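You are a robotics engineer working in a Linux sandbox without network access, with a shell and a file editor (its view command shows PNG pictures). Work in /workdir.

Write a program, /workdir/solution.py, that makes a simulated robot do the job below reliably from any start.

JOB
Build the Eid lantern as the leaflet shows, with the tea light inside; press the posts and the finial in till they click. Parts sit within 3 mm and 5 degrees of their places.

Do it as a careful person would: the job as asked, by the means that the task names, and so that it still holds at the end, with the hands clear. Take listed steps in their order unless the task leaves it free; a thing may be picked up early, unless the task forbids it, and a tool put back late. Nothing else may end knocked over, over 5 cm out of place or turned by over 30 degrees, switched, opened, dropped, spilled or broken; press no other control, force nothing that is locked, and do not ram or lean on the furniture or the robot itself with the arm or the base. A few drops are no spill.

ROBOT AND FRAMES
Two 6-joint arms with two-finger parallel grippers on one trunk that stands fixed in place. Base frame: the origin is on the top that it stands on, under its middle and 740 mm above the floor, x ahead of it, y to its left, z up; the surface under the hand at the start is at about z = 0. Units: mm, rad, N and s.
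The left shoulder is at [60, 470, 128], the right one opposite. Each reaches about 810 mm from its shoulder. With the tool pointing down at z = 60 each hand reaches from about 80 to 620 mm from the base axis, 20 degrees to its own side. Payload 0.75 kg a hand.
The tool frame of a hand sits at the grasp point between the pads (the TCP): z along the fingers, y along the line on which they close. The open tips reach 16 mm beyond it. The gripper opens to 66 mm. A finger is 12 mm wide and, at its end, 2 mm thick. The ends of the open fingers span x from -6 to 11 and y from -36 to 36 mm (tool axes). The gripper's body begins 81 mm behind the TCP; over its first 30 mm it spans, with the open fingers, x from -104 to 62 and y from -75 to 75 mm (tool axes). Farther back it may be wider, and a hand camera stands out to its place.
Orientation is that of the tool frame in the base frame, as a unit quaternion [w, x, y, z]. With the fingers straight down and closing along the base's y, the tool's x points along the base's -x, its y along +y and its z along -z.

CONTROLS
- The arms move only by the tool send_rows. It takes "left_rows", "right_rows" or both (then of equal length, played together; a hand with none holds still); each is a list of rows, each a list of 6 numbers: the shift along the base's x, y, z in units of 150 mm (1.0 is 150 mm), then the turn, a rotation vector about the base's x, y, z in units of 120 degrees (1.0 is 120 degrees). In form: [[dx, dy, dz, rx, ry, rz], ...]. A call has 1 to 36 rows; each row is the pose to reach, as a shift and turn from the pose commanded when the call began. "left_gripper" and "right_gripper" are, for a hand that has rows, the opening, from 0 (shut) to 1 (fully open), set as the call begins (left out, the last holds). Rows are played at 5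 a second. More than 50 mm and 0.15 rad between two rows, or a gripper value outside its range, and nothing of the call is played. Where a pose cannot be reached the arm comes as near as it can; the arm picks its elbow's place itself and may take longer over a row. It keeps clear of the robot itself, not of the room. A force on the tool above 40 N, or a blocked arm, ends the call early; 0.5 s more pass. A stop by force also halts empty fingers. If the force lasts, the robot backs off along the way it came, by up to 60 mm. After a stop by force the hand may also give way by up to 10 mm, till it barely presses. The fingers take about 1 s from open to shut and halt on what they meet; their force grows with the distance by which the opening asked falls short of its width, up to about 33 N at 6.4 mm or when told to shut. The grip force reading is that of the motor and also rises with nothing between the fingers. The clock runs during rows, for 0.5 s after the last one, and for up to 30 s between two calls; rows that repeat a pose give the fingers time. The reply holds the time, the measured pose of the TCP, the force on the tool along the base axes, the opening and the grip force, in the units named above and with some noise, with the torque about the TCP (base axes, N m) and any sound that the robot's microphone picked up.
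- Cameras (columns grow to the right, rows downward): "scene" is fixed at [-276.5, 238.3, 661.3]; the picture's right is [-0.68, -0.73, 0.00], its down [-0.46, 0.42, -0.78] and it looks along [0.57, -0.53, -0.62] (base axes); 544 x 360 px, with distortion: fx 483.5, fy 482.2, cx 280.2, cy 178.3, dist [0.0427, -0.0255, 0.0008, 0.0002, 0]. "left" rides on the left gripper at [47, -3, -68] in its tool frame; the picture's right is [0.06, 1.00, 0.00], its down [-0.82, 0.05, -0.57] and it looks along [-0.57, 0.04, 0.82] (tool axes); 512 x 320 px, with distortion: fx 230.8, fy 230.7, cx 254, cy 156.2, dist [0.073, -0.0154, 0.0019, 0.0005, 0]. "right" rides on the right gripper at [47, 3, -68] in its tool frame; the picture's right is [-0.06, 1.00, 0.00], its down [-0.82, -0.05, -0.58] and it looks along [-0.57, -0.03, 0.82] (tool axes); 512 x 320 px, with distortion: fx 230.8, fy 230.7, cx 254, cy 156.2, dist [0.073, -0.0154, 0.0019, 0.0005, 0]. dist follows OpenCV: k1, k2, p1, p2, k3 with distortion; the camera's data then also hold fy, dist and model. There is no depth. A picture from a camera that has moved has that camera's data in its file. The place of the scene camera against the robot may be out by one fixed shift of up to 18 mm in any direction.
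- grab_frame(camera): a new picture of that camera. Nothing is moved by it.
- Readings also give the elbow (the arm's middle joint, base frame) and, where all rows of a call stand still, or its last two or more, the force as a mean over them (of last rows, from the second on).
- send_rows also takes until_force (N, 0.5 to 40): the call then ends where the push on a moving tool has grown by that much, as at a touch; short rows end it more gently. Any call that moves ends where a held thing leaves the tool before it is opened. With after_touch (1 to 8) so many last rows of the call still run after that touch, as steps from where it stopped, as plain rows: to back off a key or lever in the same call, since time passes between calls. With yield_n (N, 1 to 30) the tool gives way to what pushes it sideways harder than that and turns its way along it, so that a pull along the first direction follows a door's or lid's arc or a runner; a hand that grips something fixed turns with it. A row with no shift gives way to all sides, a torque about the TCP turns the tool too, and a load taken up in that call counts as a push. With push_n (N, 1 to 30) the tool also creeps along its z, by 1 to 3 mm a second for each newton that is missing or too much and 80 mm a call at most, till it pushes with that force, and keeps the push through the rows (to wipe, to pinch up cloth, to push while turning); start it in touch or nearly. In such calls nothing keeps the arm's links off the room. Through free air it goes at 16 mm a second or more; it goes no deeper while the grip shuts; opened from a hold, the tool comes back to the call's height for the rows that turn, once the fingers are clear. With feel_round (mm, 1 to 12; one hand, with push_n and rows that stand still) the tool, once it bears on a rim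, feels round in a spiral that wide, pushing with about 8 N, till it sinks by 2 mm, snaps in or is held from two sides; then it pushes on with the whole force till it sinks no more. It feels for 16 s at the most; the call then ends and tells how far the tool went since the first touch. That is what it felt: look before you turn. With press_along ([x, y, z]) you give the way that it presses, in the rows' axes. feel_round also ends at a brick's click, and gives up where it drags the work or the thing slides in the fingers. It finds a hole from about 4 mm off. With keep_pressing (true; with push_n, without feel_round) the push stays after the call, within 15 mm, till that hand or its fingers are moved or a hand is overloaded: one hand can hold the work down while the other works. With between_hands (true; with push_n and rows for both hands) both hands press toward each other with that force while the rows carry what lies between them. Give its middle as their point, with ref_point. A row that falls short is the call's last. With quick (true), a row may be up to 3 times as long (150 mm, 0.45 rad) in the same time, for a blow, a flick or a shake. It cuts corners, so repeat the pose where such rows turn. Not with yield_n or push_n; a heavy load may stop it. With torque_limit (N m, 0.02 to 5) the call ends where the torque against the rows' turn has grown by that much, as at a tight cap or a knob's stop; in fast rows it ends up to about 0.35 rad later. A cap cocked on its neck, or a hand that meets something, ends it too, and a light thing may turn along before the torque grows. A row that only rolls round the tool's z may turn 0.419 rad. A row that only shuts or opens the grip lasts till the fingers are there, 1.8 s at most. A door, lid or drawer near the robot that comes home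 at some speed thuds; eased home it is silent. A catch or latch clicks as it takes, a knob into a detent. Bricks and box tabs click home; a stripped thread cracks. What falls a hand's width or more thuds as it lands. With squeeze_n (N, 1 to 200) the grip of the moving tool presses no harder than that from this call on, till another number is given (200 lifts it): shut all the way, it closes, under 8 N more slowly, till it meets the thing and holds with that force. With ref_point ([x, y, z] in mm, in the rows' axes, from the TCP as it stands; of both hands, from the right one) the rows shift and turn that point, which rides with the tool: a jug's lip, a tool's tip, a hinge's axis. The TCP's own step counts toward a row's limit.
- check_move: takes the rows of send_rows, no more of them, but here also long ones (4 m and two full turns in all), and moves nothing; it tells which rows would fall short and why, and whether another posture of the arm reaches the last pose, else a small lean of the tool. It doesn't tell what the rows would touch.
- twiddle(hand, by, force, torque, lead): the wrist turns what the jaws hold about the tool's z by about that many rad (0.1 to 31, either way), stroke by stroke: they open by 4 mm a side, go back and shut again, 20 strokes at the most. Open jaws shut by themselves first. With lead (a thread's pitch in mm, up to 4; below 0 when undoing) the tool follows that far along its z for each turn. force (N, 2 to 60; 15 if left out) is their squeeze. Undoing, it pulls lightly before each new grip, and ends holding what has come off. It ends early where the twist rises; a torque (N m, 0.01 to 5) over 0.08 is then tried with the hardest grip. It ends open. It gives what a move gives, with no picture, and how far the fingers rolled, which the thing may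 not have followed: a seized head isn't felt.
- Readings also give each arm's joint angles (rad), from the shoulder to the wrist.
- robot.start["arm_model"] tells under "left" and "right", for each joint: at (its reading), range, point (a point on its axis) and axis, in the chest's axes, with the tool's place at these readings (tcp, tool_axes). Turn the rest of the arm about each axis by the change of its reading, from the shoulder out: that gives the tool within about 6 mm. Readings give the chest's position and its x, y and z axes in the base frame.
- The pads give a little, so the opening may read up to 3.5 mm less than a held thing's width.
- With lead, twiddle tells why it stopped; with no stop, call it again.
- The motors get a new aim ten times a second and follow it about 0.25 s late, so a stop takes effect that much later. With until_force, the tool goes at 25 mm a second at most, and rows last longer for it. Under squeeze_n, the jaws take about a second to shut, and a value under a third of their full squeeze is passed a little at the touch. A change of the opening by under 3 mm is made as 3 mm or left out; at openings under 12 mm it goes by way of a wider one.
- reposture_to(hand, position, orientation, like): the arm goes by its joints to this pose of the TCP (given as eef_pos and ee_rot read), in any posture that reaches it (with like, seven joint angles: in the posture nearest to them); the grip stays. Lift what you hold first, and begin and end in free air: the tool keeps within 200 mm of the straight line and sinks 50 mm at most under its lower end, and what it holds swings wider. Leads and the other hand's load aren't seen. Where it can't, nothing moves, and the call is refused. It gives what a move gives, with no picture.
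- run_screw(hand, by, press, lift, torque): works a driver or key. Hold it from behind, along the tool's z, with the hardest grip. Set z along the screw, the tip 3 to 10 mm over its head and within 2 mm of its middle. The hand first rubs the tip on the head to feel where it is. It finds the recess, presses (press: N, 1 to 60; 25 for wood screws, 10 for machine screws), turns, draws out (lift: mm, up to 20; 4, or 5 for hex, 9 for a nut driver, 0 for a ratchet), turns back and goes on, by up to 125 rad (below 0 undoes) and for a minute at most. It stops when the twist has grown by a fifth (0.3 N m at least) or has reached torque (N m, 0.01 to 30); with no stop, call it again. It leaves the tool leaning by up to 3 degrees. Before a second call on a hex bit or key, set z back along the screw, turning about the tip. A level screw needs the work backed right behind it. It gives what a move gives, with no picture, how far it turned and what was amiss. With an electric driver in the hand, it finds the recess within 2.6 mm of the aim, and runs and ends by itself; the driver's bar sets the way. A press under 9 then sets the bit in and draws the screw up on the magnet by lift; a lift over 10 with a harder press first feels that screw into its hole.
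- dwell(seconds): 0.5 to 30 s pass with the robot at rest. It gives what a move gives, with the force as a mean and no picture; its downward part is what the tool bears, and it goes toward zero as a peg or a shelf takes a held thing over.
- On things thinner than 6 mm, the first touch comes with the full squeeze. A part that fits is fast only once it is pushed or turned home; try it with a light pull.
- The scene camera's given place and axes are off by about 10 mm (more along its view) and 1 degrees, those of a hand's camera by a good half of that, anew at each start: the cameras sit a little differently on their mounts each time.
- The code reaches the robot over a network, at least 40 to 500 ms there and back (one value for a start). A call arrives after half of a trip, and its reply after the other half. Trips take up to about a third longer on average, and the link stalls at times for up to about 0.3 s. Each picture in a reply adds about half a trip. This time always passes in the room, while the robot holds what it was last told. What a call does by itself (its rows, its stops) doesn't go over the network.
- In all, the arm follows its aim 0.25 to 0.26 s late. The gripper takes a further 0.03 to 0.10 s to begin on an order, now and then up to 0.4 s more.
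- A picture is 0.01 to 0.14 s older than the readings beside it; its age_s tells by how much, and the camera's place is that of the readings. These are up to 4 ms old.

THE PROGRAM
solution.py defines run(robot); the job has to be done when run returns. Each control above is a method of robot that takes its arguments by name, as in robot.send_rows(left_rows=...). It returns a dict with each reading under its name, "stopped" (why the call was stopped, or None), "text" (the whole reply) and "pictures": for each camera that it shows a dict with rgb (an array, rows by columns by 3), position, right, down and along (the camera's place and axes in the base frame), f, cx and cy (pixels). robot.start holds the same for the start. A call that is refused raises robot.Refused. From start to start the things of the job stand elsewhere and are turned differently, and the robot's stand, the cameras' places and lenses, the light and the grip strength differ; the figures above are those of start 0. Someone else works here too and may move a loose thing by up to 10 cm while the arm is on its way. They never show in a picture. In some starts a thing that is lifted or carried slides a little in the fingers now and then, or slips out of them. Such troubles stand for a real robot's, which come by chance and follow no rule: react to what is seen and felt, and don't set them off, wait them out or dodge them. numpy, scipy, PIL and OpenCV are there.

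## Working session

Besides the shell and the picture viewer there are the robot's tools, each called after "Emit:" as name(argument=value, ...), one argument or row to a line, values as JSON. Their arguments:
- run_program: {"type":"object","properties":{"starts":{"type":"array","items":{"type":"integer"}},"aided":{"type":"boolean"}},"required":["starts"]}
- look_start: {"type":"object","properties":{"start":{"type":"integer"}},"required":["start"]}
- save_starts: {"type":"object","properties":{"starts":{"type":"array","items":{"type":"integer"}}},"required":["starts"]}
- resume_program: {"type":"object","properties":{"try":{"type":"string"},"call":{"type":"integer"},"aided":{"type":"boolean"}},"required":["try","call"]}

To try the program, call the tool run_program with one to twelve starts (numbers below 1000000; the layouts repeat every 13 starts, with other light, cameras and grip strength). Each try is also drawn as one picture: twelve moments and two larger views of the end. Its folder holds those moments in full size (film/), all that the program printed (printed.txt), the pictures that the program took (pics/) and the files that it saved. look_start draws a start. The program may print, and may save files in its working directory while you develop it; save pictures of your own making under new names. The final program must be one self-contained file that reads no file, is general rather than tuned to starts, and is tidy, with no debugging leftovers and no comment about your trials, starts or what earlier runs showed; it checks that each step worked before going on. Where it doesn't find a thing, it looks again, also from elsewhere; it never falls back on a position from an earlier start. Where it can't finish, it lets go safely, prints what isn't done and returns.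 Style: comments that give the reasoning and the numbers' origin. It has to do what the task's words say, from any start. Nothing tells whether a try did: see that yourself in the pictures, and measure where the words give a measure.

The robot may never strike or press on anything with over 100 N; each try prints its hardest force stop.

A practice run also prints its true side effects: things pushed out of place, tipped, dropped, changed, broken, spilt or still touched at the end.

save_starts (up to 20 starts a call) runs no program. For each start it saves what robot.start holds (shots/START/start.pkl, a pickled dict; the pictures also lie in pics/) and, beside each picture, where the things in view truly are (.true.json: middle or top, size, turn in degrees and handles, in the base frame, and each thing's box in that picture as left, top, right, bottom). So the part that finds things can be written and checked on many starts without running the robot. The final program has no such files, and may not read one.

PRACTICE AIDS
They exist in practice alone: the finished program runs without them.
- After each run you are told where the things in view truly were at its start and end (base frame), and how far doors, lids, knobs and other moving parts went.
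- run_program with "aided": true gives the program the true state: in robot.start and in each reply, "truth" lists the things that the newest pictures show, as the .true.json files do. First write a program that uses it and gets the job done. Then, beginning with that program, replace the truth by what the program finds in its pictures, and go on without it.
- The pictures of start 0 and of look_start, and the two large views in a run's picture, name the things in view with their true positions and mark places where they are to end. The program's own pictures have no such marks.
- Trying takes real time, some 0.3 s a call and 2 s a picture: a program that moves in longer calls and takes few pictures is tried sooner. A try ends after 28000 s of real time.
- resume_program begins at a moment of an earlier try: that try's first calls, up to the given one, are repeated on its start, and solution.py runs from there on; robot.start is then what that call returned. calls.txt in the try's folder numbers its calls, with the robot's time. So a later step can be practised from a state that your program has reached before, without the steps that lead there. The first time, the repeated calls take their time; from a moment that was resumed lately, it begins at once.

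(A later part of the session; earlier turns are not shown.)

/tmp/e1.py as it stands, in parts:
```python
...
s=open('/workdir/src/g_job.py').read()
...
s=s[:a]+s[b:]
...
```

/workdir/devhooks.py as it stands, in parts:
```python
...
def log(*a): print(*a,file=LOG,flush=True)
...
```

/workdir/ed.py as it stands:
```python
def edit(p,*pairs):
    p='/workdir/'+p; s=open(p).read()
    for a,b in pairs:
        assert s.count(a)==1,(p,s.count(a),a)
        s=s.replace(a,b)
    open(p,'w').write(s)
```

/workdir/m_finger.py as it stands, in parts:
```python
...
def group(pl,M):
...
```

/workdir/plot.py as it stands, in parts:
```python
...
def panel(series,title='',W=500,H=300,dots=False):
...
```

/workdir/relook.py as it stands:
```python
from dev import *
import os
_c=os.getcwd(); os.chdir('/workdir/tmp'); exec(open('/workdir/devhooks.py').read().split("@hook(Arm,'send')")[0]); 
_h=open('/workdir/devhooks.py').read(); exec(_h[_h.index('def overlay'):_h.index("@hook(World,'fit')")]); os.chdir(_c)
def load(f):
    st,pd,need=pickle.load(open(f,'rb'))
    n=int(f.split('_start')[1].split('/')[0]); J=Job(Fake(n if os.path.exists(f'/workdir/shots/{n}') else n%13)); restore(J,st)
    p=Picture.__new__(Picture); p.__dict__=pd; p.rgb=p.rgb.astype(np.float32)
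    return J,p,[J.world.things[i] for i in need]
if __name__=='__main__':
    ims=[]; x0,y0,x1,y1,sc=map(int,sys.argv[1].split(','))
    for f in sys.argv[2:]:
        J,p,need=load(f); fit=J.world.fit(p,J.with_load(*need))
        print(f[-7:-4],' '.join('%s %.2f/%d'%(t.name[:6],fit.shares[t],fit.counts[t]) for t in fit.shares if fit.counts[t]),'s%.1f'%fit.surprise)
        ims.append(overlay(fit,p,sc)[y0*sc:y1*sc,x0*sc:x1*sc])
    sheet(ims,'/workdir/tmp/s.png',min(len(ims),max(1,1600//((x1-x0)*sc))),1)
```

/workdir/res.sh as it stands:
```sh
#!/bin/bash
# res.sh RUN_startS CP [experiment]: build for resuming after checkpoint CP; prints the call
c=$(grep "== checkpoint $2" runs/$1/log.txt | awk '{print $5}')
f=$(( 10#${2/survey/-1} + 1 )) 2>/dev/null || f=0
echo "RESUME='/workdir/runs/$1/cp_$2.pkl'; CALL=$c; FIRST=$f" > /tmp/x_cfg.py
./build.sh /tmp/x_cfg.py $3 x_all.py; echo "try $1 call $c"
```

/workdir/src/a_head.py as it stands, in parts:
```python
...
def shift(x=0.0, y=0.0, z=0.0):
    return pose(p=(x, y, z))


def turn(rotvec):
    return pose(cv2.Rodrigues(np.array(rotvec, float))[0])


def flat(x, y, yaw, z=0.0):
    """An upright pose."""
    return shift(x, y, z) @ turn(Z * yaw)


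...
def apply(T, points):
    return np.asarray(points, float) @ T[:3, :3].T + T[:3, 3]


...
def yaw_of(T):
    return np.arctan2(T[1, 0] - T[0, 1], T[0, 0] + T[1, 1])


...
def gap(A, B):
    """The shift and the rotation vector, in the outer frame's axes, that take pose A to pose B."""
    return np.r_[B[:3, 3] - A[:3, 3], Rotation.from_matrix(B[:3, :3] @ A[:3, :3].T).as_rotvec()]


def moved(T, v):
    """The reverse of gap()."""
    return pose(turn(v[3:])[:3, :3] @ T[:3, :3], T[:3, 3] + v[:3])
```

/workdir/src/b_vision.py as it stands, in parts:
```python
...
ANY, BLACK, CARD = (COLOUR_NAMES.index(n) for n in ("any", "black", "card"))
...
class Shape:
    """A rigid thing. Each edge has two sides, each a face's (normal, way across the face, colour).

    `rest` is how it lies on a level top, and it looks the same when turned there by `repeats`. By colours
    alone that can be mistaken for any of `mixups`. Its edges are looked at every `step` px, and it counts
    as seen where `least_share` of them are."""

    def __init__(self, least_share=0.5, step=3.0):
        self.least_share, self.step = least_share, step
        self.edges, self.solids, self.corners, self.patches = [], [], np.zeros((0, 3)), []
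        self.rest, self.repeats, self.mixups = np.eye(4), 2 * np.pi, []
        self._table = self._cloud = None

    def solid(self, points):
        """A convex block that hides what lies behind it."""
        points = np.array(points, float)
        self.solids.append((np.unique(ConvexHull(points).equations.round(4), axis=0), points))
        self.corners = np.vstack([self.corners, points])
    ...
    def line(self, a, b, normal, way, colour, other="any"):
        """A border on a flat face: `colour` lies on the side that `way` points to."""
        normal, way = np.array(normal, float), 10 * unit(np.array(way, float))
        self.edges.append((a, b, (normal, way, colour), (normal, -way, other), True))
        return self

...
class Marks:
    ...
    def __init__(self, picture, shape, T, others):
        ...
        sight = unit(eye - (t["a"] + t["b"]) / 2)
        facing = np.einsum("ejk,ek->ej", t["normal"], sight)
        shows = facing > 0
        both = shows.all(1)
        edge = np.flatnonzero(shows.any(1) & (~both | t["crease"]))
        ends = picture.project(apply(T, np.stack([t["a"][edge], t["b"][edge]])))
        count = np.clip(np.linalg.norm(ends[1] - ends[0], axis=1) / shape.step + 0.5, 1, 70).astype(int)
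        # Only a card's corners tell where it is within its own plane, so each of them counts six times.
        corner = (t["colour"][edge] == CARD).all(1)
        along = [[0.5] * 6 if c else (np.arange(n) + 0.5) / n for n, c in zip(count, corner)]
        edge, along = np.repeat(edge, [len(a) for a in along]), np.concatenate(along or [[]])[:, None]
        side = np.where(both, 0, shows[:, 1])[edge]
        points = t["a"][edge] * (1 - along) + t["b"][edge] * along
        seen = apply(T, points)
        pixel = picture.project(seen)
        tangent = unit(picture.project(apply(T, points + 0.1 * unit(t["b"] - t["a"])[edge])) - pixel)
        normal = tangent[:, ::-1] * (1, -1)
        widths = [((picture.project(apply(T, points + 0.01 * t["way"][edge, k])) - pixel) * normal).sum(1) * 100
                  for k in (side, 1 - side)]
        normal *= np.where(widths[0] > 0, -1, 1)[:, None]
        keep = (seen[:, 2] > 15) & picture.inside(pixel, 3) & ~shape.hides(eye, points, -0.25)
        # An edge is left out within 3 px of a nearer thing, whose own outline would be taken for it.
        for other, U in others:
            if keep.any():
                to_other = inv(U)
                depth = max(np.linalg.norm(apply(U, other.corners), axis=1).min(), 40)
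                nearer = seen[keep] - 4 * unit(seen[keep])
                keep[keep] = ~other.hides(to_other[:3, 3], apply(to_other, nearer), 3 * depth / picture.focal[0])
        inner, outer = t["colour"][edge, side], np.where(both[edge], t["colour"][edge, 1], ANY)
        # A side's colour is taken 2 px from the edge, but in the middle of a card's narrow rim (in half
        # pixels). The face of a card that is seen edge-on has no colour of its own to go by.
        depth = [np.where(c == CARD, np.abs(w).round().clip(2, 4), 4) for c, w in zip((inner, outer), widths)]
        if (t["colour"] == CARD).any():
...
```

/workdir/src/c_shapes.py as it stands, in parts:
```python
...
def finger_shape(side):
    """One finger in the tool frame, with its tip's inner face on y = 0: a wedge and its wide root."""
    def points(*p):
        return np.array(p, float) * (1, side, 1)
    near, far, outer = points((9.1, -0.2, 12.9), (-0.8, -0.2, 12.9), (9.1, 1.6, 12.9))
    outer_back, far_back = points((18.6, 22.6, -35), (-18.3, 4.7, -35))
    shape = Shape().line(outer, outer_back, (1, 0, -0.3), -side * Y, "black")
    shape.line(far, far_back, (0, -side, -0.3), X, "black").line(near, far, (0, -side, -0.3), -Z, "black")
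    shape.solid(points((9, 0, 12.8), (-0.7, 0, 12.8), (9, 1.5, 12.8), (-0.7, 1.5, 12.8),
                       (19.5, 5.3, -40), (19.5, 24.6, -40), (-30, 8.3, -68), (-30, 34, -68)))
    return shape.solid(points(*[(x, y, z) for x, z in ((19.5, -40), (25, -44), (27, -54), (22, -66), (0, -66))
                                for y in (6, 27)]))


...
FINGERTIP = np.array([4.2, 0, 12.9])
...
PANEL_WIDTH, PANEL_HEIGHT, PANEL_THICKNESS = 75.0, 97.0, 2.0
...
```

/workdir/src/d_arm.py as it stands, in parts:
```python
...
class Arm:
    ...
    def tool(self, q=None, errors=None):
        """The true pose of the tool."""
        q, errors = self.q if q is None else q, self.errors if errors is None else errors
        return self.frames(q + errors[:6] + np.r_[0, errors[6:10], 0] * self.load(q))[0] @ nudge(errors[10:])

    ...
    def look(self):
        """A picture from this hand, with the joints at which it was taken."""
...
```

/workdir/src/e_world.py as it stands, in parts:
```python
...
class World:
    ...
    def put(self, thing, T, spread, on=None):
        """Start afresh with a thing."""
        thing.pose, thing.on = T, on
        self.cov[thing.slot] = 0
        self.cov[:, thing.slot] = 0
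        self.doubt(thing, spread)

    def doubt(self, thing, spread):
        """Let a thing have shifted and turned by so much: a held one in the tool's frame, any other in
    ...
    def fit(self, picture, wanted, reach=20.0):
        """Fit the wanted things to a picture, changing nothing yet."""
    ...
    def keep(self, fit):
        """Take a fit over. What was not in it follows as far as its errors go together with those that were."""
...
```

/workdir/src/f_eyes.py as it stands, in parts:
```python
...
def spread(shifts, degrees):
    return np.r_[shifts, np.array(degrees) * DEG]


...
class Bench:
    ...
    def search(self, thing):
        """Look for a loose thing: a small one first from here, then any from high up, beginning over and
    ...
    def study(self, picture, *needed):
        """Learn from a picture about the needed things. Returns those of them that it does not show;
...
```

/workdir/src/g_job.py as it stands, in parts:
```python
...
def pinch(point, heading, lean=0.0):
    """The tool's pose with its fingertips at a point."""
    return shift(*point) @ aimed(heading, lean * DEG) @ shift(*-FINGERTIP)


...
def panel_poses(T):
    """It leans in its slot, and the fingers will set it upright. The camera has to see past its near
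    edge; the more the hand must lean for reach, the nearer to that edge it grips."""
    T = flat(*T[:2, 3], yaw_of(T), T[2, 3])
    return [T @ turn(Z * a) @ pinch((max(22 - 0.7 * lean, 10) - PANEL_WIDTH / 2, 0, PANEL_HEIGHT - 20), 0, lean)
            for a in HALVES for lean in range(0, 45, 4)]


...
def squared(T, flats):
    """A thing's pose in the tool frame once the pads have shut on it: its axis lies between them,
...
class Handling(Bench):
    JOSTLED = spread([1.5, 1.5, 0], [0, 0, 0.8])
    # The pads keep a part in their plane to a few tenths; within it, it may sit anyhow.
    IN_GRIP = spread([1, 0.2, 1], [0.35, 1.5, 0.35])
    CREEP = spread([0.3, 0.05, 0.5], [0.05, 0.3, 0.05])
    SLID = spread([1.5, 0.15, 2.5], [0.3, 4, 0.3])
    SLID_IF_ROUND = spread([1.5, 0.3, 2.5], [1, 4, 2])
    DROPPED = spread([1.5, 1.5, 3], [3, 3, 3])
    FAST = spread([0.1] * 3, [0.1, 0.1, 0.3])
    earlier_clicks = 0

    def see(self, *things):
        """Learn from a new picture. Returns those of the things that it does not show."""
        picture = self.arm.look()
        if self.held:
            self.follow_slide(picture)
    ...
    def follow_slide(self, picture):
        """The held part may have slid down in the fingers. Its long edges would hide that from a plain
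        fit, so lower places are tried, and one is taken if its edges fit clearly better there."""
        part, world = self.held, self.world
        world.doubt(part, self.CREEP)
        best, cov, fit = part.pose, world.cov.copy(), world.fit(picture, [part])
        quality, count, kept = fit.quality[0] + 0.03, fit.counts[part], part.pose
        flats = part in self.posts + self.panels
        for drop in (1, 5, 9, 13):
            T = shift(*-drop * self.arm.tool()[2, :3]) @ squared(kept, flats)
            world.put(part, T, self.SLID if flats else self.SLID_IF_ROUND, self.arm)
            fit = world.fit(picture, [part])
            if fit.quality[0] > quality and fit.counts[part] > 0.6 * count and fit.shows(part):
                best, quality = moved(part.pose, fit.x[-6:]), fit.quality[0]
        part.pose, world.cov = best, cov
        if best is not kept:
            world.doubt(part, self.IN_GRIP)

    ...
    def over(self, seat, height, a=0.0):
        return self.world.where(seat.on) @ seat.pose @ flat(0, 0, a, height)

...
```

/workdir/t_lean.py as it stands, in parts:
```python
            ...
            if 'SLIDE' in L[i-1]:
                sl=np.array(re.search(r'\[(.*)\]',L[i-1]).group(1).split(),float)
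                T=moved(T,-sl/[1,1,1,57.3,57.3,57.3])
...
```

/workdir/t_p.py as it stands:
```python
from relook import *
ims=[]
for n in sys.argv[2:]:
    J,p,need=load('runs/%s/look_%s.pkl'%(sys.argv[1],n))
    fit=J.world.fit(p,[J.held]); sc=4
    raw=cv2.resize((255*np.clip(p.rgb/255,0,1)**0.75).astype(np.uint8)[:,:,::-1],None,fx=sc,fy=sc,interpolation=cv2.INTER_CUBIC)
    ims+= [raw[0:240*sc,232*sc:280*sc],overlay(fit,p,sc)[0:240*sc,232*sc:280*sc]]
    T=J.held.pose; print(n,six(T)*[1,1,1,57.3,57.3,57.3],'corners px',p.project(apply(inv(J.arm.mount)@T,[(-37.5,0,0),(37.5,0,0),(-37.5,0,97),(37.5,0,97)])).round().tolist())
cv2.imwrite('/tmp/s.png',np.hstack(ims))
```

```bash
cd /workdir && cp -r src /tmp/src_039 && cat > /tmp/e.py <<'EOF'
from ed import edit
edit('src/b_vision.py',
('''    as seen where `least_share` of them are."""

    def __init__(self, least_share=0.5, step=3.0):
        self.least_share, self.step = least_share, step
''','''    as seen where `least_share` of them are. Its shadow lies within `shade` mm of its origin."""

    def __init__(self, least_share=0.5, step=3.0, shade=0.0):
        self.least_share, self.step, self.shade = least_share, step, shade
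'''),
('''        corner = (t["colour"][edge] == CARD).all(1)
        along = [[0.5] * 6 if c else (np.arange(n) + 0.5) / n for n, c in zip(count, corner)]
''','''        corner = (t["colour"] == CARD).all(1)
        along = [[0.5] * 6 if c else (np.arange(n) + 0.5) / n for n, c in zip(count, corner[edge])]
'''),
('''        # An edge is left out within 3 px of a nearer thing, whose own outline would be taken for it.
        for other, U in others:
            if keep.any():
''','''        # An edge is left out within 3 px of a nearer thing, whose own outline would be taken for it,
        # and so is a card's corner in a shadow, whose end would.
        for other, U in others:
            keep &= ~corner[edge] | (np.linalg.norm(seen - U[:3, 3], axis=1) > other.shade)
            if keep.any():
'''))
edit('src/c_shapes.py',
('shape = Shape().line(outer, outer_back','shape = Shape(shade=22).line(outer, outer_back'))
edit('src/g_job.py',
('''    """It leans in its slot, and the fingers will set it upright. The camera has to see past its near
    edge; the more the hand must lean for reach, the nearer to that edge it grips."""
    T = flat(*T[:2, 3], yaw_of(T), T[2, 3])
    return [T @ turn(Z * a) @ pinch((max(22 - 0.7 * lean, 10) - PANEL_WIDTH / 2, 0, PANEL_HEIGHT - 20), 0, lean)
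            for a in HALVES for lean in range(0, 45, 4)]
''','''    """It leans in its slot, and the fingers will set it upright. The camera has to see its near lower corner,
    so the more the hand must lean for reach, the nearer to that edge it grips. Beyond 16 degrees that corner
    is out of view; then it grips in the middle, where both upper corners show and a slide won't turn the panel."""
    T = flat(*T[:2, 3], yaw_of(T), T[2, 3])
    across = {lean: 22 - 0.7 * lean - PANEL_WIDTH / 2 if lean <= 16 else 0 for lean in range(0, 49, 4)}
    return [T @ turn(Z * a) @ pinch((x, 0, PANEL_HEIGHT - 20), 0, lean) for a in HALVES for lean, x in across.items()]
'''),
('''        fit, so lower places are tried, and one is taken if its edges fit clearly better there."""
        part, world = self.held, self.world
''','''        fit, so lower places are tried, and one is taken if its edges fit clearly better there."""
        part, world, up = self.held, self.world, self.arm.tool()[2, :3]
'''),
('''            T = shift(*-drop * self.arm.tool()[2, :3]) @ squared(kept, flats)
''','''            T = shift(*-drop * up) @ squared(kept, flats)
'''),
('''            if fit.quality[0] > quality and fit.counts[part] > 0.6 * count and fit.shows(part):
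                best, quality = moved(part.pose, fit.x[-6:]), fit.quality[0]
''','''            if fit.quality[0] > quality and fit.counts[part] > 0.6 * count and fit.shows(part):
                best, quality = moved(part.pose, fit.x[-6:]), fit.quality[0]
'''))
EOF
PYTHONPATH=. python3 /tmp/e.py; sed -n '/def enter/,/def click/p' src/g_job.py; grep -h "SLIDE" runs/03[0-9]_start*/log.txt | grep -v "039_start28" | cut -c1-100 | awk '{$1="";print}' | sort | head -70
```

```text
    def enter(self, seat, opening, goal, newtons, looks=((0, 22), (0, 9)), ignore=()):
        """Lower the held part to `goal` mm above its seat and press with so many newtons; with none, it has
        to get there freely. It is in once a picture shows it clearly below the rim, or the fingertips down
        on the rim; else it is tried again, also a little aside. Returns the turn that was used."""
        arm, world, part = self.arm, self.world, self.held
        low = part.shape.corners[:, 2].min()
        for aside in (0, 0, 0.5, -0.5, 0, 1, -1):
            ends = [self.over(seat, seat.rim, a) @ inv(part.pose) for a in seat.turns]
            k = self.best(ends, opening, self.obstacles(ignore), 2.5)
            if k is None:
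                raise Trouble(f"the hand finds no way to bring the {part.name} to its place")
            missing = self.hover(seat, seat.turns[k], looks)
            if seat.on in missing:
                self.search(seat.on.root())
            if missing:
                continue
            tip = apply(part.pose, (0, 0, low))
            for height, give in ((seat.rim + 1.5, 6), (goal, 2.5)):
                freely = arm.funnel(tip, apply(self.over(seat, height + low), (0, aside, 0)), 2.5, give)
            if newtons:
                arm.push(tip, newtons)
            world.doubt(part, self.IN_GRIP)
            self.jostled(seat.on.root())
            self.see(part) if part is self.roof else self.see(seat.on, part)
            height, tips = apply(inv(self.over(seat, 0)) @ arm.tool(), [part.pose[:3, 3], FINGERTIP])[:, 2]
            if (newtons or freely) and (height < max(seat.rim - 3.5, (seat.rim + goal) / 2) or tips < seat.rim + 1.5):
                return seat.turns[k]
            arm.relax()
            arm.straight(raised(arm.tool(), max(seat.rim - height, 0) + 15), 10, free=False)
        raise Trouble(f"the {part.name} does not go into its place")

    def click(self, seat):
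 !! SLIDE finial [ 0.04 -0.65 -0.55 -0.52 -0.56 1.67]
 !! SLIDE finial [ 0.14 -0.19 -0.19 2.49 1.54 -0.64]
 !! SLIDE finial [ 0.23 -0.22 -0.85 2.14 0.91 0.43]
 !! SLIDE finial [ 0.24 -0.18 0.71 0.07 -0.01 1.59]
 !! SLIDE finial [ 0.47 0.58 -0.28 0.82 0.85 -1.44]
 !! SLIDE finial [ 0.7 -0.11 -0.09 1.65 4.73 -1.25]
 !! SLIDE finial [ 0.74 -0.09 0.51 3.72 -1.18 -3.92]
 !! SLIDE finial [ 0.81 0.02 -1.81 1.59 1.29 -2.05]
 !! SLIDE finial [ 0.85 -1.51 -2.54 0.91 -1.38 -2.08]
 !! SLIDE finial [ 1.09 -0.04 -1.3 -0.96 0.96 0.46]
 !! SLIDE finial [ 1.13 -0. -1.58 1.25 1.21 -1. ]
 !! SLIDE finial [ 1.31 0.01 -2.17 -1.81 1.19 1.15]
 !! SLIDE finial [ 1.35 0.01 -2.05 -2.45 0.68 1.78]
 !! SLIDE finial [ 1.38 0.06 -2.85 1.69 3.78 -2.71]
 !! SLIDE finial [ 1.44 -0.19 -1.13 2.72 0.18 -1.85]
 !! SLIDE finial [ 1.46 -0.38 -1.75 0.89 5.03 -0.49]
 !! SLIDE finial [ 1.47 -0.09 -1.85 2.62 1.26 -2.33]
 !! SLIDE finial [ 2.1 -0.85 -1.4 1.25 5.3 -1.35]
 !! SLIDE finial [ 4.97 -0.26 -1.45 3.13 6.99 -0.14]
 !! SLIDE finial [-0.07 -0.13 -0.12 -2.86 -2.37 2.23]
 !! SLIDE finial [-0.07 0.13 -0.71 1.04 2.72 -1.37]
 !! SLIDE finial [-0.12 -0.09 0.12 2.05 -0.23 -0.53]
 !! SLIDE finial [-0.76 -0.24 0.15 0.17 -4.49 0.39]
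 !! SLIDE finial [-0.93 -0.45 2.08 -0.2 -4.88 -0.62]
 !! SLIDE finial [-1.04 -0.05 1.6 2.53 -5.38 2.72]
 !! SLIDE finial [-1.08 0.04 1.32 0.74 -0.04 -2.8 ]
 !! SLIDE finial [-1.72 -0.14 -0.03 0.07 -0.44 1.22]
 !! SLIDE finial [-1.99 0.07 1.57 1.13 -0.59 -3.79]
 !! SLIDE finial [-2.11 0. 1.42 0.14 -1.46 0.15]
 !! SLIDE finial [-2.38 -0.64 -0.42 -0.31 -1.47 -2.49]
 !! SLIDE finial [-2.49 -0.46 -6.02 0.01 -1.37 -1.84]
 !! SLIDE finial [-2.98 -0.03 1.9 0.75 -3.08 0.57]
 !! SLIDE green panel [ 0.37 0.13 -3.17 0.07 -0.31 -0.09]
 !! SLIDE green panel [ 0.67 -0.37 1.21 0.19 0.86 -0.09]
 !! SLIDE green panel [ 0.74 -0.62 0.47 0.38 0.59 0.03]
 !! SLIDE green panel [ 0.82 -0.87 -0.99 0.56 0.63 -0.17]
 !! SLIDE green panel [ 1. -0.87 -0.05 0.52 0.61 -0.03]
 !! SLIDE green panel [ 1.02 -1.08 -0.97 0.63 0.11 -0.12]
 !! SLIDE green panel [ 1.13 -0.6 -0.53 0.4 0.54 -0.03]
 !! SLIDE green panel [ 1.28 0.04 0.19 -0.03 0.93 -0.16]
 !! SLIDE green panel [ 4.63 0.02 2.74 -0.02 3.5 0.02]
 !! SLIDE green panel [ 4.97 0.34 -5.7 -0.18 3.96 0.11]
 !! SLIDE green panel [-0.8 0.05 -0.06 -0.03 -0.42 0.38]
 !! SLIDE green panel [-0.94 -0.51 0.85 0.27 -0.25 -0.05]
 !! SLIDE green panel [-1.04 -0.23 0.4 0.11 -0.57 0.03]
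 !! SLIDE green panel [-1.91 -0.54 -0.02 0.31 -1.18 0. ]
 !! SLIDE green panel [14.4 0.54 11.42 -0.26 3.35 0.14]
 !! SLIDE green panel [4.74 0.07 4.81 0.01 1.28 0.33]
 !! SLIDE post [-0.56 -0.1 2.54 0.13 -0.88 -0.04]
 !! SLIDE purple panel [ 2.31 0.52 1.37 -0.41 1.48 0.22]
 !! SLIDE purple panel [ 5.63 -0.43 3.68 0.22 3.78 0.1 ]
 !! SLIDE tea light [-0.01 -0.01 -0.18 -0.04 -1.43 -0.94]
 !! SLIDE tea light [-0.1 -0.04 -0.35 -0.09 0.42 -0.68]
 !! SLIDE tea light [-0.11 -0.04 -0.04 -0.28 -2.55 0.23]
 !! SLIDE tea light [-0.21 0.04 0.03 -0.05 -2.7 -0.47]
 !! SLIDE tea light [-0.21 0.06 0.01 -0.06 -2.8 -0.45]
 !! SLIDE tea light [-0.22 0.02 0.13 -0.07 -3.4 -0.36]
 !! SLIDE tea light [-0.23 0.02 0.1 0.09 -3.07 -0.22]
 !! SLIDE tea light [-0.27 -0.01 0.13 0.28 -3.11 0.28]
 !! SLIDE tea light [-0.33 0.01 0.3 -0.06 -3.66 -1.07]
 !! SLIDE tea light [-0.36 0. 0.31 -0.15 -3.62 0.02]
 !! SLIDE tea light [-2.05 -0.14 1.53 0.29 -0.88 0.51]
 !! SLIDE tea light [-2.18 -0.15 2.22 0.13 -0.34 0.12]
```

```bash
cd /workdir && cat > /tmp/e.py <<'EOF'
from ed import edit
edit('src/g_job.py',
('''        part, world, up = self.held, self.world, self.arm.tool()[2, :3]
''','''        part, world = self.held, self.world
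'''),
('''            T = shift(*-drop * up) @ squared(kept, flats)
''','''            T = shift(*-drop * self.arm.tool()[2, :3]) @ squared(kept, flats)
'''),
('''        low = part.shape.corners[:, 2].min()
        for aside in (0, 0, 0.5, -0.5, 0, 1, -1):
''','''        low = part.shape.corners[:, 2].min()
        # A panel is seen edge-on, so it is most likely to be off along its width, and by more.
        unsure = 4 * X if part in self.panels else Y
        for aside in np.outer((0, 0, 0.4, -0.4, 0, 0.9, -0.9), unsure):
'''),
('''apply(self.over(seat, height + low), (0, aside, 0))''','''apply(self.over(seat, height + low), aside)'''))
EOF
PYTHONPATH=. python3 /tmp/e.py; cat > t_sl.py <<'EOF'
from relook import *
import re
# re-run follow_slide from the state before it; args RUN:look[:from look]
for a in sys.argv[1:]:
    run_,n,*src=a.split(':'); n=int(n)
    L=open('runs/%s/log.txt'%run_).read().split('\n')
    J,p,need=load('runs/%s/look_%03d.pkl'%(run_,n))
    def before(J,n):
        for l in L:
            if l.startswith('%3d '%n) and 'SLIDE' in l:
                sl=np.array(re.search(r'\[(.*)\]',l).group(1).split(),float)
                return moved(J.held.pose,-sl/[1,1,1,57.3,57.3,57.3]),sl
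        return J.held.pose,None
    T,sl=before(J,n)
    if src:
        J0,_,_=load('runs/%s/look_%03d.pkl'%(run_,int(src[0]))); T,_=before(J0,int(src[0]))
    J.world.put(J.held,T,J.IN_GRIP,J.arm)
    J.follow_slide(p); T1=J.held.pose; J.study(p,J.held)
    print(a,'was',sl,'now',gap(T,T1)*[1,1,1,57.3,57.3,57.3],'after study',gap(T,J.held.pose)*[1,1,1,57.3,57.3,57.3])
EOF
grep -n "SLIDE.*panel" runs/03[0-9]_start*/log.txt | grep -v 039_start28 | cut -c1-120; python3 t_sl.py 039_start28:289 039_start28:291:289 039_start28:303:289 039_start28:316:289 039_start28:413:289 039_start28:415:289 033_start22:162 039_start27:301 039_start27:226 039_start32:299 039_start28:219 039_start29:292
```

```text
runs/030_start20/log.txt:163:157   !! SLIDE purple panel [ 5.63 -0.43  3.68  0.22  3.78  0.1 ]
runs/030_start20/log.txt:240:229   !! SLIDE green panel [ 0.37  0.13 -3.17  0.07 -0.31 -0.09]
runs/030_start8/log.txt:264:253   !! SLIDE green panel [ 4.63  0.02  2.74 -0.02  3.5   0.02]
runs/033_start22/log.txt:168:162   !! SLIDE purple panel [ 2.31  0.52  1.37 -0.41  1.48  0.22]
039_start28:289 was [ 4.97  0.34 -5.7  -0.18  3.96  0.11] now [0. 0. 0. 0. 0. 0.] after study [ 0.75  0.05 -0.49 -0.05  0.37  0.09]
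039_start28:291:289 was None now [17.7   0.65  9.5  -0.28  5.54  0.04] after study [18.02  1.08  9.05 -0.57  5.58 -0.09]
039_start28:303:289 was [ 1.02 -1.08 -0.97  0.63  0.11 -0.12] now [0. 0. 0. 0. 0. 0.] after study [ 0.43  0.07 -0.36 -0.06  0.23  0.05]
039_start28:316:289 was [-1.91 -0.54 -0.02  0.31 -1.18  0.  ] now [0. 0. 0. 0. 0. 0.] after study [-1.76  0.4  -0.52 -0.27 -0.98  0.07]
039_start28:413:289 was [14.4   0.54 11.42 -0.26  3.35  0.14] now [14.55  0.43  9.87 -0.24  3.86  0.11] after study [17.42  0.77  9.51 -0.47  5.08  0.18]
039_start28:415:289 was None now [0. 0. 0. 0. 0. 0.] after study [ 1.83  0.22 -0.53 -0.21  0.82  0.14]
033_start22:162 was [ 2.31  0.52  1.37 -0.41  1.48  0.22] now [0. 0. 0. 0. 0. 0.] after study [ 2.41  0.54  0.22 -0.34  1.33  0.2 ]
039_start27:301 was None now [0. 0. 0. 0. 0. 0.] after study [-0.04 -0.3   0.34  0.12 -0.18  0.1 ]
039_start27:226 was None now [0. 0. 0. 0. 0. 0.] after study [ 0.04 -0.24 -2.63  0.14 -0.06  0.07]
039_start32:299 was None now [0. 0. 0. 0. 0. 0.] after study [-0.09 -0.37  0.27  0.25 -0.17  0.35]
039_start28:219 was None now [0. 0. 0. 0. 0. 0.] after study [ 0.23 -0.28  0.3   0.12  0.08  0.05]
039_start29:292 was None now [0. 0. 0. 0. 0. 0.] after study [ 5.47 -0.17  0.46  0.17  3.19  0.04]
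```

```bash
cd /workdir && grep -h -A12 "^292 " runs/039_start29/log.txt | cut -c1-230;  grep -h -A12 "^226 " runs/039_start27/log.txt | cut -c1-230; python3 t_p.py 039_start29 292 294 && cp /tmp/s.png /tmp/sa.png && python3 t_p.py 039_start27 226 228 && python3 -c "
import cv2,numpy as np
cv2.imwrite('/tmp/s.png',np.hstack([cv2.imread('/tmp/sa.png'),cv2.imread('/tmp/s.png')]))"
```

```text
292   look base 1.00/31 post 0.90/63 post 0.92/25 post 1.00/13 post 1.00/22 purple 1.00/6 green  0.90/31 purple 0.71/21 green  0.96/57 tea li 0.85/66 s3.5  grip [ 5.49 -0.14  0.39  0.16  3.28  0.  ] -> held [ -5.24  43.85 141.38] 
293  494.8 straight held [ -1.66  43.43 128.39] [-0.25 -0.3  -0.23] F [2.3 3.1 1.3] o0.8  
294   look base 1.00/31 post 0.94/65 post 0.84/38 post 1.00/17 post 1.00/26 purple 1.00/7 green  0.91/34 purple 0.80/20 green  0.96/57 tea li 0.84/55 s1.9  grip [-0.01 -0.02 -0.01  0.02 -0.    0.  ] -> held [ -1.92  43.66 128.44] 
295  497.1 inch     held [  0.51  43.39 127.02] [-0.53 -0.14 -0.17] F [2.  2.6 0.4] o0.8  
296  498.3 inch     held [ -0.7   41.95 123.62] [-0.41 -0.25 -0.17] F [2.4 3.1 0.7] o0.8  
297  499.6 inch     held [ -0.25  41.8  121.84] [-0.5  -0.26 -0.03] F [2.6 2.9 0.8] o0.8  
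298  500.8 inch     held [ -0.62  41.35 119.02] [-0.39 -0.26 -0.02] F [2.4 3.  1.7] o0.8  
299  502.0 inch     held [ -0.81  41.47 116.52] [-0.48 -0.26  0.12] F [2.6 3.1 0.6] o0.8  
300  503.2 inch     held [  0.05  41.87 115.31] [-0.58 -0.15  0.26] F [2.9 2.3 1.4] o0.8  
301  504.5 inch     held [ -0.23  41.53 112.79] [-0.47 -0.15  0.26] F [2.6 3.2 1.1] o0.8  
302  505.7 inch     held [  0.23  41.79 110.97] [-0.59 -0.05  0.3 ] F [2.  1.6 1.6] o0.8  
303  506.9 inch     held [ -0.26  41.16 107.98] [-0.6  -0.16  0.2 ] F [2.6 2.1 1. ] o0.8  
304  508.2 inch     held [  0.44  41.74 106.95] [-0.63 -0.05  0.1 ] F [2.3 1.6 1.2] o0.8  
226   look base 1.00/51 post 0.95/40 post 1.00/26 post 0.87/60 post 0.86/57 purple 1.00/30 purple 0.64/80 tea li 0.67/84 s3.8  grip [-0.07 -0.27 -2.65  0.19 -0.73  0.12] -> held [ -3.76 -40.81 142.56] [ 0.33  0.67 -0.21]
227  331.4 straight held [  1.17 -42.27 128.49] [ 0.17 -0.16 -0.11] F [-0.3  0.4  1. ] o0.9  
228   look base 1.00/56 post 0.99/73 post 1.00/37 post 0.90/62 post 0.71/41 purple 0.97/32 purple 0.58/78 tea li 0.67/86 s2.7  grip [ 0.13 -0.02  0.34  0.02  0.13 -0.  ] -> held [  1.11 -42.12 127.96] [ 0.24 -0.43 -0.07]
229  333.3 inch     held [ -0.53 -40.78 124.5 ] [ 0.32 -0.27 -0.25] F [ 1.3 -0.4  1.1] o0.9  
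230  334.3 inch     held [ -0.47 -41.22 122.38] [ 0.22 -0.31 -0.24] F [0.1 0.6 1.6] o0.9  
231  335.4 inch     held [ -0.41 -41.57 119.68] [ 0.22 -0.31 -0.25] F [-0.2  0.3  1.6] o0.9  
232  336.4 inch     held [  0.1  -41.23 116.88] [ 0.23 -0.31 -0.15] F [0. 0. 1.] o0.9  
233  337.4 inch     held [ -0.04 -41.36 114.18] [ 0.23 -0.31 -0.16] F [0.6 1.1 1.7] o0.9  
234  338.5 inch     held [  0.09 -42.04 111.46] [ 0.13 -0.35 -0.05] F [0.5 1.4 1.2] o0.9  
235  339.5 inch     held [  0.3  -42.11 109.56] [ 0.13 -0.35 -0.06] F [ 0.3 -0.4  1.4] o0.9  
236  340.5 inch     held [  0.35 -41.35 107.34] [ 0.27 -0.42 -0.18] F [0.5 0.  1.2] o0.9  
237  341.6 inch     held [  0.41 -41.97 104.34] [ 0.27 -0.42 -0.19] F [1.  0.7 0.5] o0.9  
238   look base 1.00/60 post 0.97/104 post 0.96/48 post 0.93/72 post 0.68/38 purple 1.00/37 purple 0.64/70 tea li 0.67/86 s1.4  grip [-1.5  -0.17 -0.61  0.13 -0.89 -0.08] -> held [ -1.27 -41.95 104.79] [ 0.34  0.39 -0.18]
292 [  -4.85    0.     89.89 -179.05    0.     18.58] corners px [[249.0, 124.0], [239.0, 19.0], [249.0, 241.0], [230.0, 133.0]]
294 [   0.64   -0.14   90.27 -178.29   -0.03   23.67] corners px [[248.0, 116.0], [237.0, 8.0], [249.0, 234.0], [231.0, 134.0]]
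226 [  -6.53    0.     91.55 -179.55    0.     12.9 ] corners px [[258.0, 131.0], [251.0, 30.0], [262.0, 243.0], [250.0, 125.0]]
228 [  -6.6    -0.27   88.9  -179.45   -0.2    11.75] corners px [[258.0, 133.0], [251.0, 31.0], [262.0, 247.0], [250.0, 125.0]]
```

View /tmp/s.png

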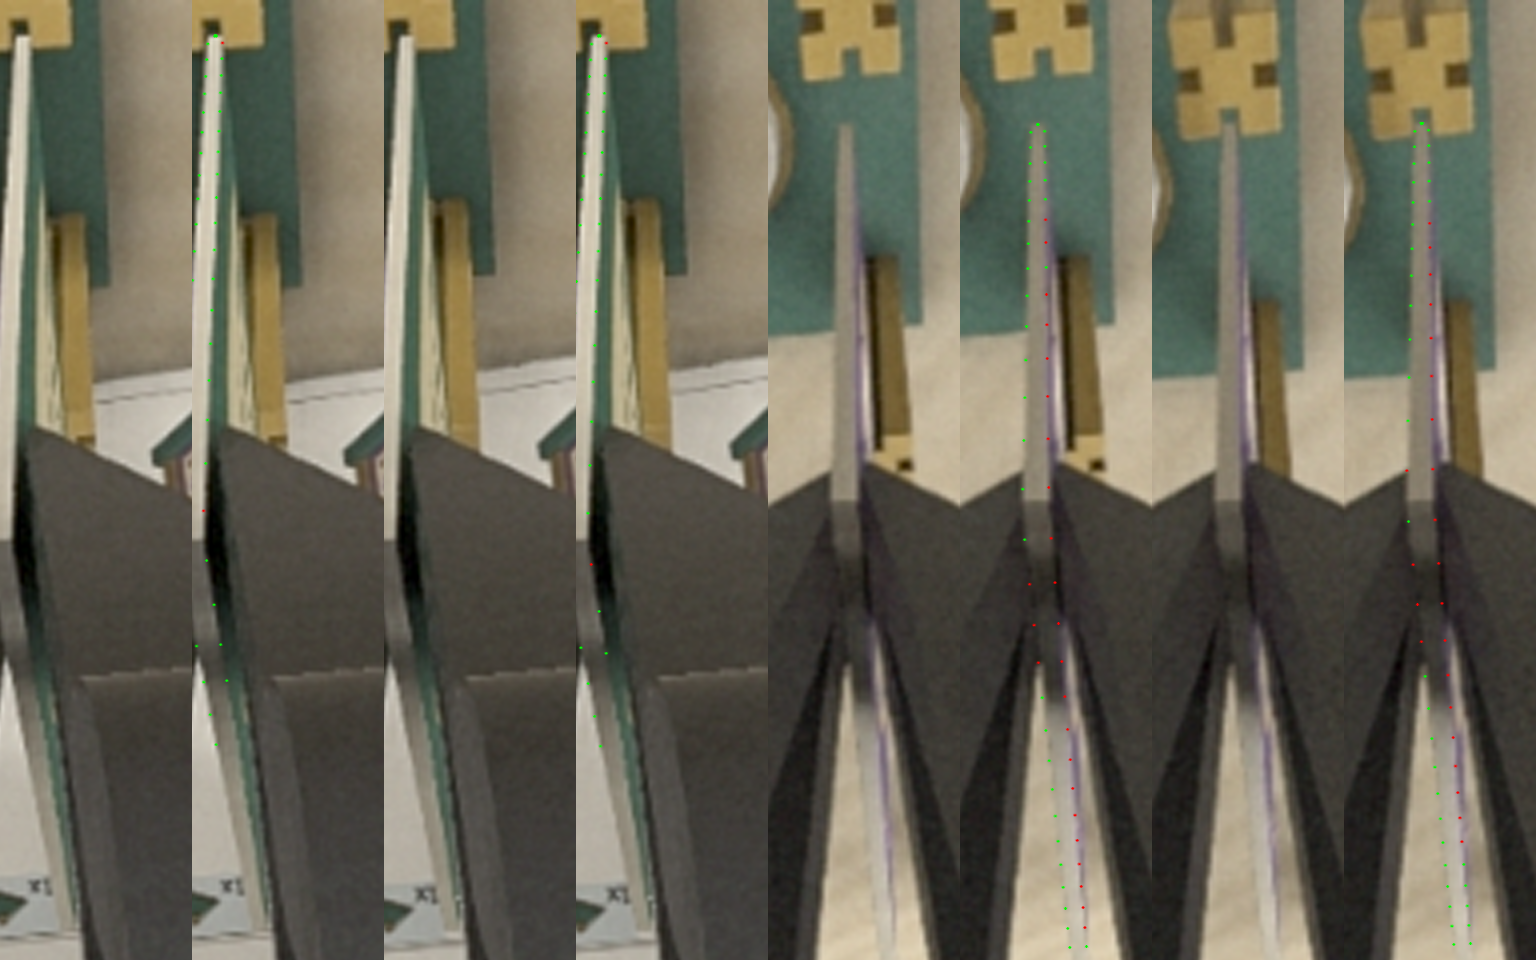

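```bash
cd /workdir && cp /tmp/src_039/b_vision.py /tmp/src_039/c_shapes.py src/ && cat > /tmp/e.py <<'EOF'
from ed import edit
edit('src/g_job.py',
('''so the more the hand must lean for reach, the nearer to that edge it grips. Beyond 16 degrees that corner
    is out of view; then it grips in the middle, where both upper corners show and a slide won't turn the panel."""''',
'''so the more the hand must lean for reach, the nearer to that edge it grips. Beyond 12 degrees the upper
    corner would be in the pads' shadow; then it grips in the middle, where a slide won't turn the panel."""'''),
('if lean <= 16 else 0','if lean <= 12 else 0'),
('''    SLID = spread([1.5, 0.15, 2.5], [0.3, 4, 0.3])
    SLID_IF_ROUND = spread([1.5, 0.3, 2.5], [1, 4, 2])
''',''),
('''        part, world = self.held, self.world
        world.doubt(part, self.CREEP)
''','''        part, world, up = self.held, self.world, self.arm.tool()[2, :3]
        world.doubt(part, self.CREEP)
'''),
('''        flats = part in self.posts + self.panels
        for drop in (1, 5, 9, 13):
            T = shift(*-drop * self.arm.tool()[2, :3]) @ squared(kept, flats)
            world.put(part, T, self.SLID if flats else self.SLID_IF_ROUND, self.arm)
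''','''        # A round part may also roll. One with flat faces turns only as far as its weight has a lever.
        flats = part in self.posts + self.panels
        lever = np.linalg.norm(np.cross(apply(kept, part.shape.corners.mean(0)) - FINGERTIP, up))
        play = spread([1.5, 0.15, 2.5], [0.3, 0.8 + lever / 5, 0.3]) if flats else spread([1.5, 0.3, 2.5], [1, 4, 2])
        for drop in (1, 5, 9, 13):
            world.put(part, shift(*-drop * up) @ squared(kept, flats), play, self.arm)
'''))
EOF
PYTHONPATH=. python3 /tmp/e.py; python3 t_sl.py 033_start22:162 039_start29:292 039_start27:226 && ./res.sh 039_start28 09
```

```text
033_start22:162 was [ 2.31  0.52  1.37 -0.41  1.48  0.22] now [0. 0. 0. 0. 0. 0.] after study [ 2.41  0.54  0.22 -0.34  1.33  0.2 ]
039_start29:292 was None now [0. 0. 0. 0. 0. 0.] after study [ 5.49 -0.14  0.39  0.16  3.27  0.  ]
039_start27:226 was None now [0. 0. 0. 0. 0. 0.] after study [-0.07 -0.27 -2.66  0.19 -0.73  0.12]
2075 solution.py
try 039_start28 call 279
```

Emit:
resume_program(
  try="039_start28",
  call=279,
  aided=true,
)

```text
start 28: the program ran to its end; ended at 544 s after 114 calls; force stops 0; side effects: none; picture: runs/040_start28/film.png
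truly, at the start (base frame, mm): lantern base middle [330.0, -213.0, 11.0], turned 171.0 degrees; green lantern panel middle [420.0, 38.0, 57.0], turned -67.0 degrees; purple lantern panel middle [389.0, 25.0, 57.0], turned -67.0 degrees; purple lantern panel middle [326.0, -2.0, 57.0], turned -67.0 degrees; green lantern panel middle [357.0, 11.0, 57.0], turned -67.0 degrees; battery tea light middle [229.0, -354.0, 26.0], turned -151.0 degrees; lantern roof middle [423.0, -448.0, 39.0], turned 1.0 degrees; lantern post middle [218.0, -18.0, 65.0], turned -67.0 degrees; lantern post middle [240.0, -69.0, 65.0], turned -67.0 degrees; lantern post middle [269.0, 4.0, 65.0], turned -67.0 degrees; lantern post middle [291.0, -48.0, 65.0], turned -67.0 degrees; crescent finial middle [151.0, -272.0, 9.0], turned 148.0 degrees; lantern parts board middle [322.0, -439.0, 10.0], turned -98.0 degrees; green t-shirt middle [304.0, 208.0, 23.0], its own corners (two of the hem, then the upper outer ends) [[215.0, 188.0, 2.0], [285.0, 129.0, 15.0], [359.0, 120.0, 11.0], [269.0, 309.0, 1.0]], the middle of its top edge [411.0, 175.0, 14.0], 24% lying open; lantern leaflet middle [619.0, -220.0, 133.0], turned -90.0 degrees
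truly, at the end (base frame, mm): lantern base middle [324.0, -218.0, 11.0], turned 171.0 degrees; purple lantern panel middle [331.0, -176.0, 67.0], turned 171.0 degrees; green lantern panel middle [282.0, -211.0, 67.0], turned -98.0 degrees; lantern roof middle [323.0, -218.0, 142.0], turned 81.0 degrees; lantern post middle [276.0, -253.0, 62.0], turned -9.0 degrees; lantern post middle [288.0, -170.0, 62.0], turned -9.0 degrees; lantern post middle [371.0, -183.0, 62.0], turned -8.0 degrees; crescent finial middle [323.0, -217.0, 186.0], turned -100.0 degrees; lantern leaflet middle [619.0, -220.0, 133.0], turned -90.0 degrees; green t-shirt middle [304.0, 208.0, 23.0], its own corners (two of the hem, then the upper outer ends) [[215.0, 188.0, 2.0], [285.0, 129.0, 15.0], [359.0, 120.0, 11.0], [269.0, 309.0, 1.0]], the middle of its top edge [411.0, 175.0, 14.0], 24% lying open; lantern parts board middle [322.0, -439.0, 10.0], turned -98.0 degrees; lantern parts rack middle [316.0, -7.0, 11.0], turned -67.0 degrees
built
```

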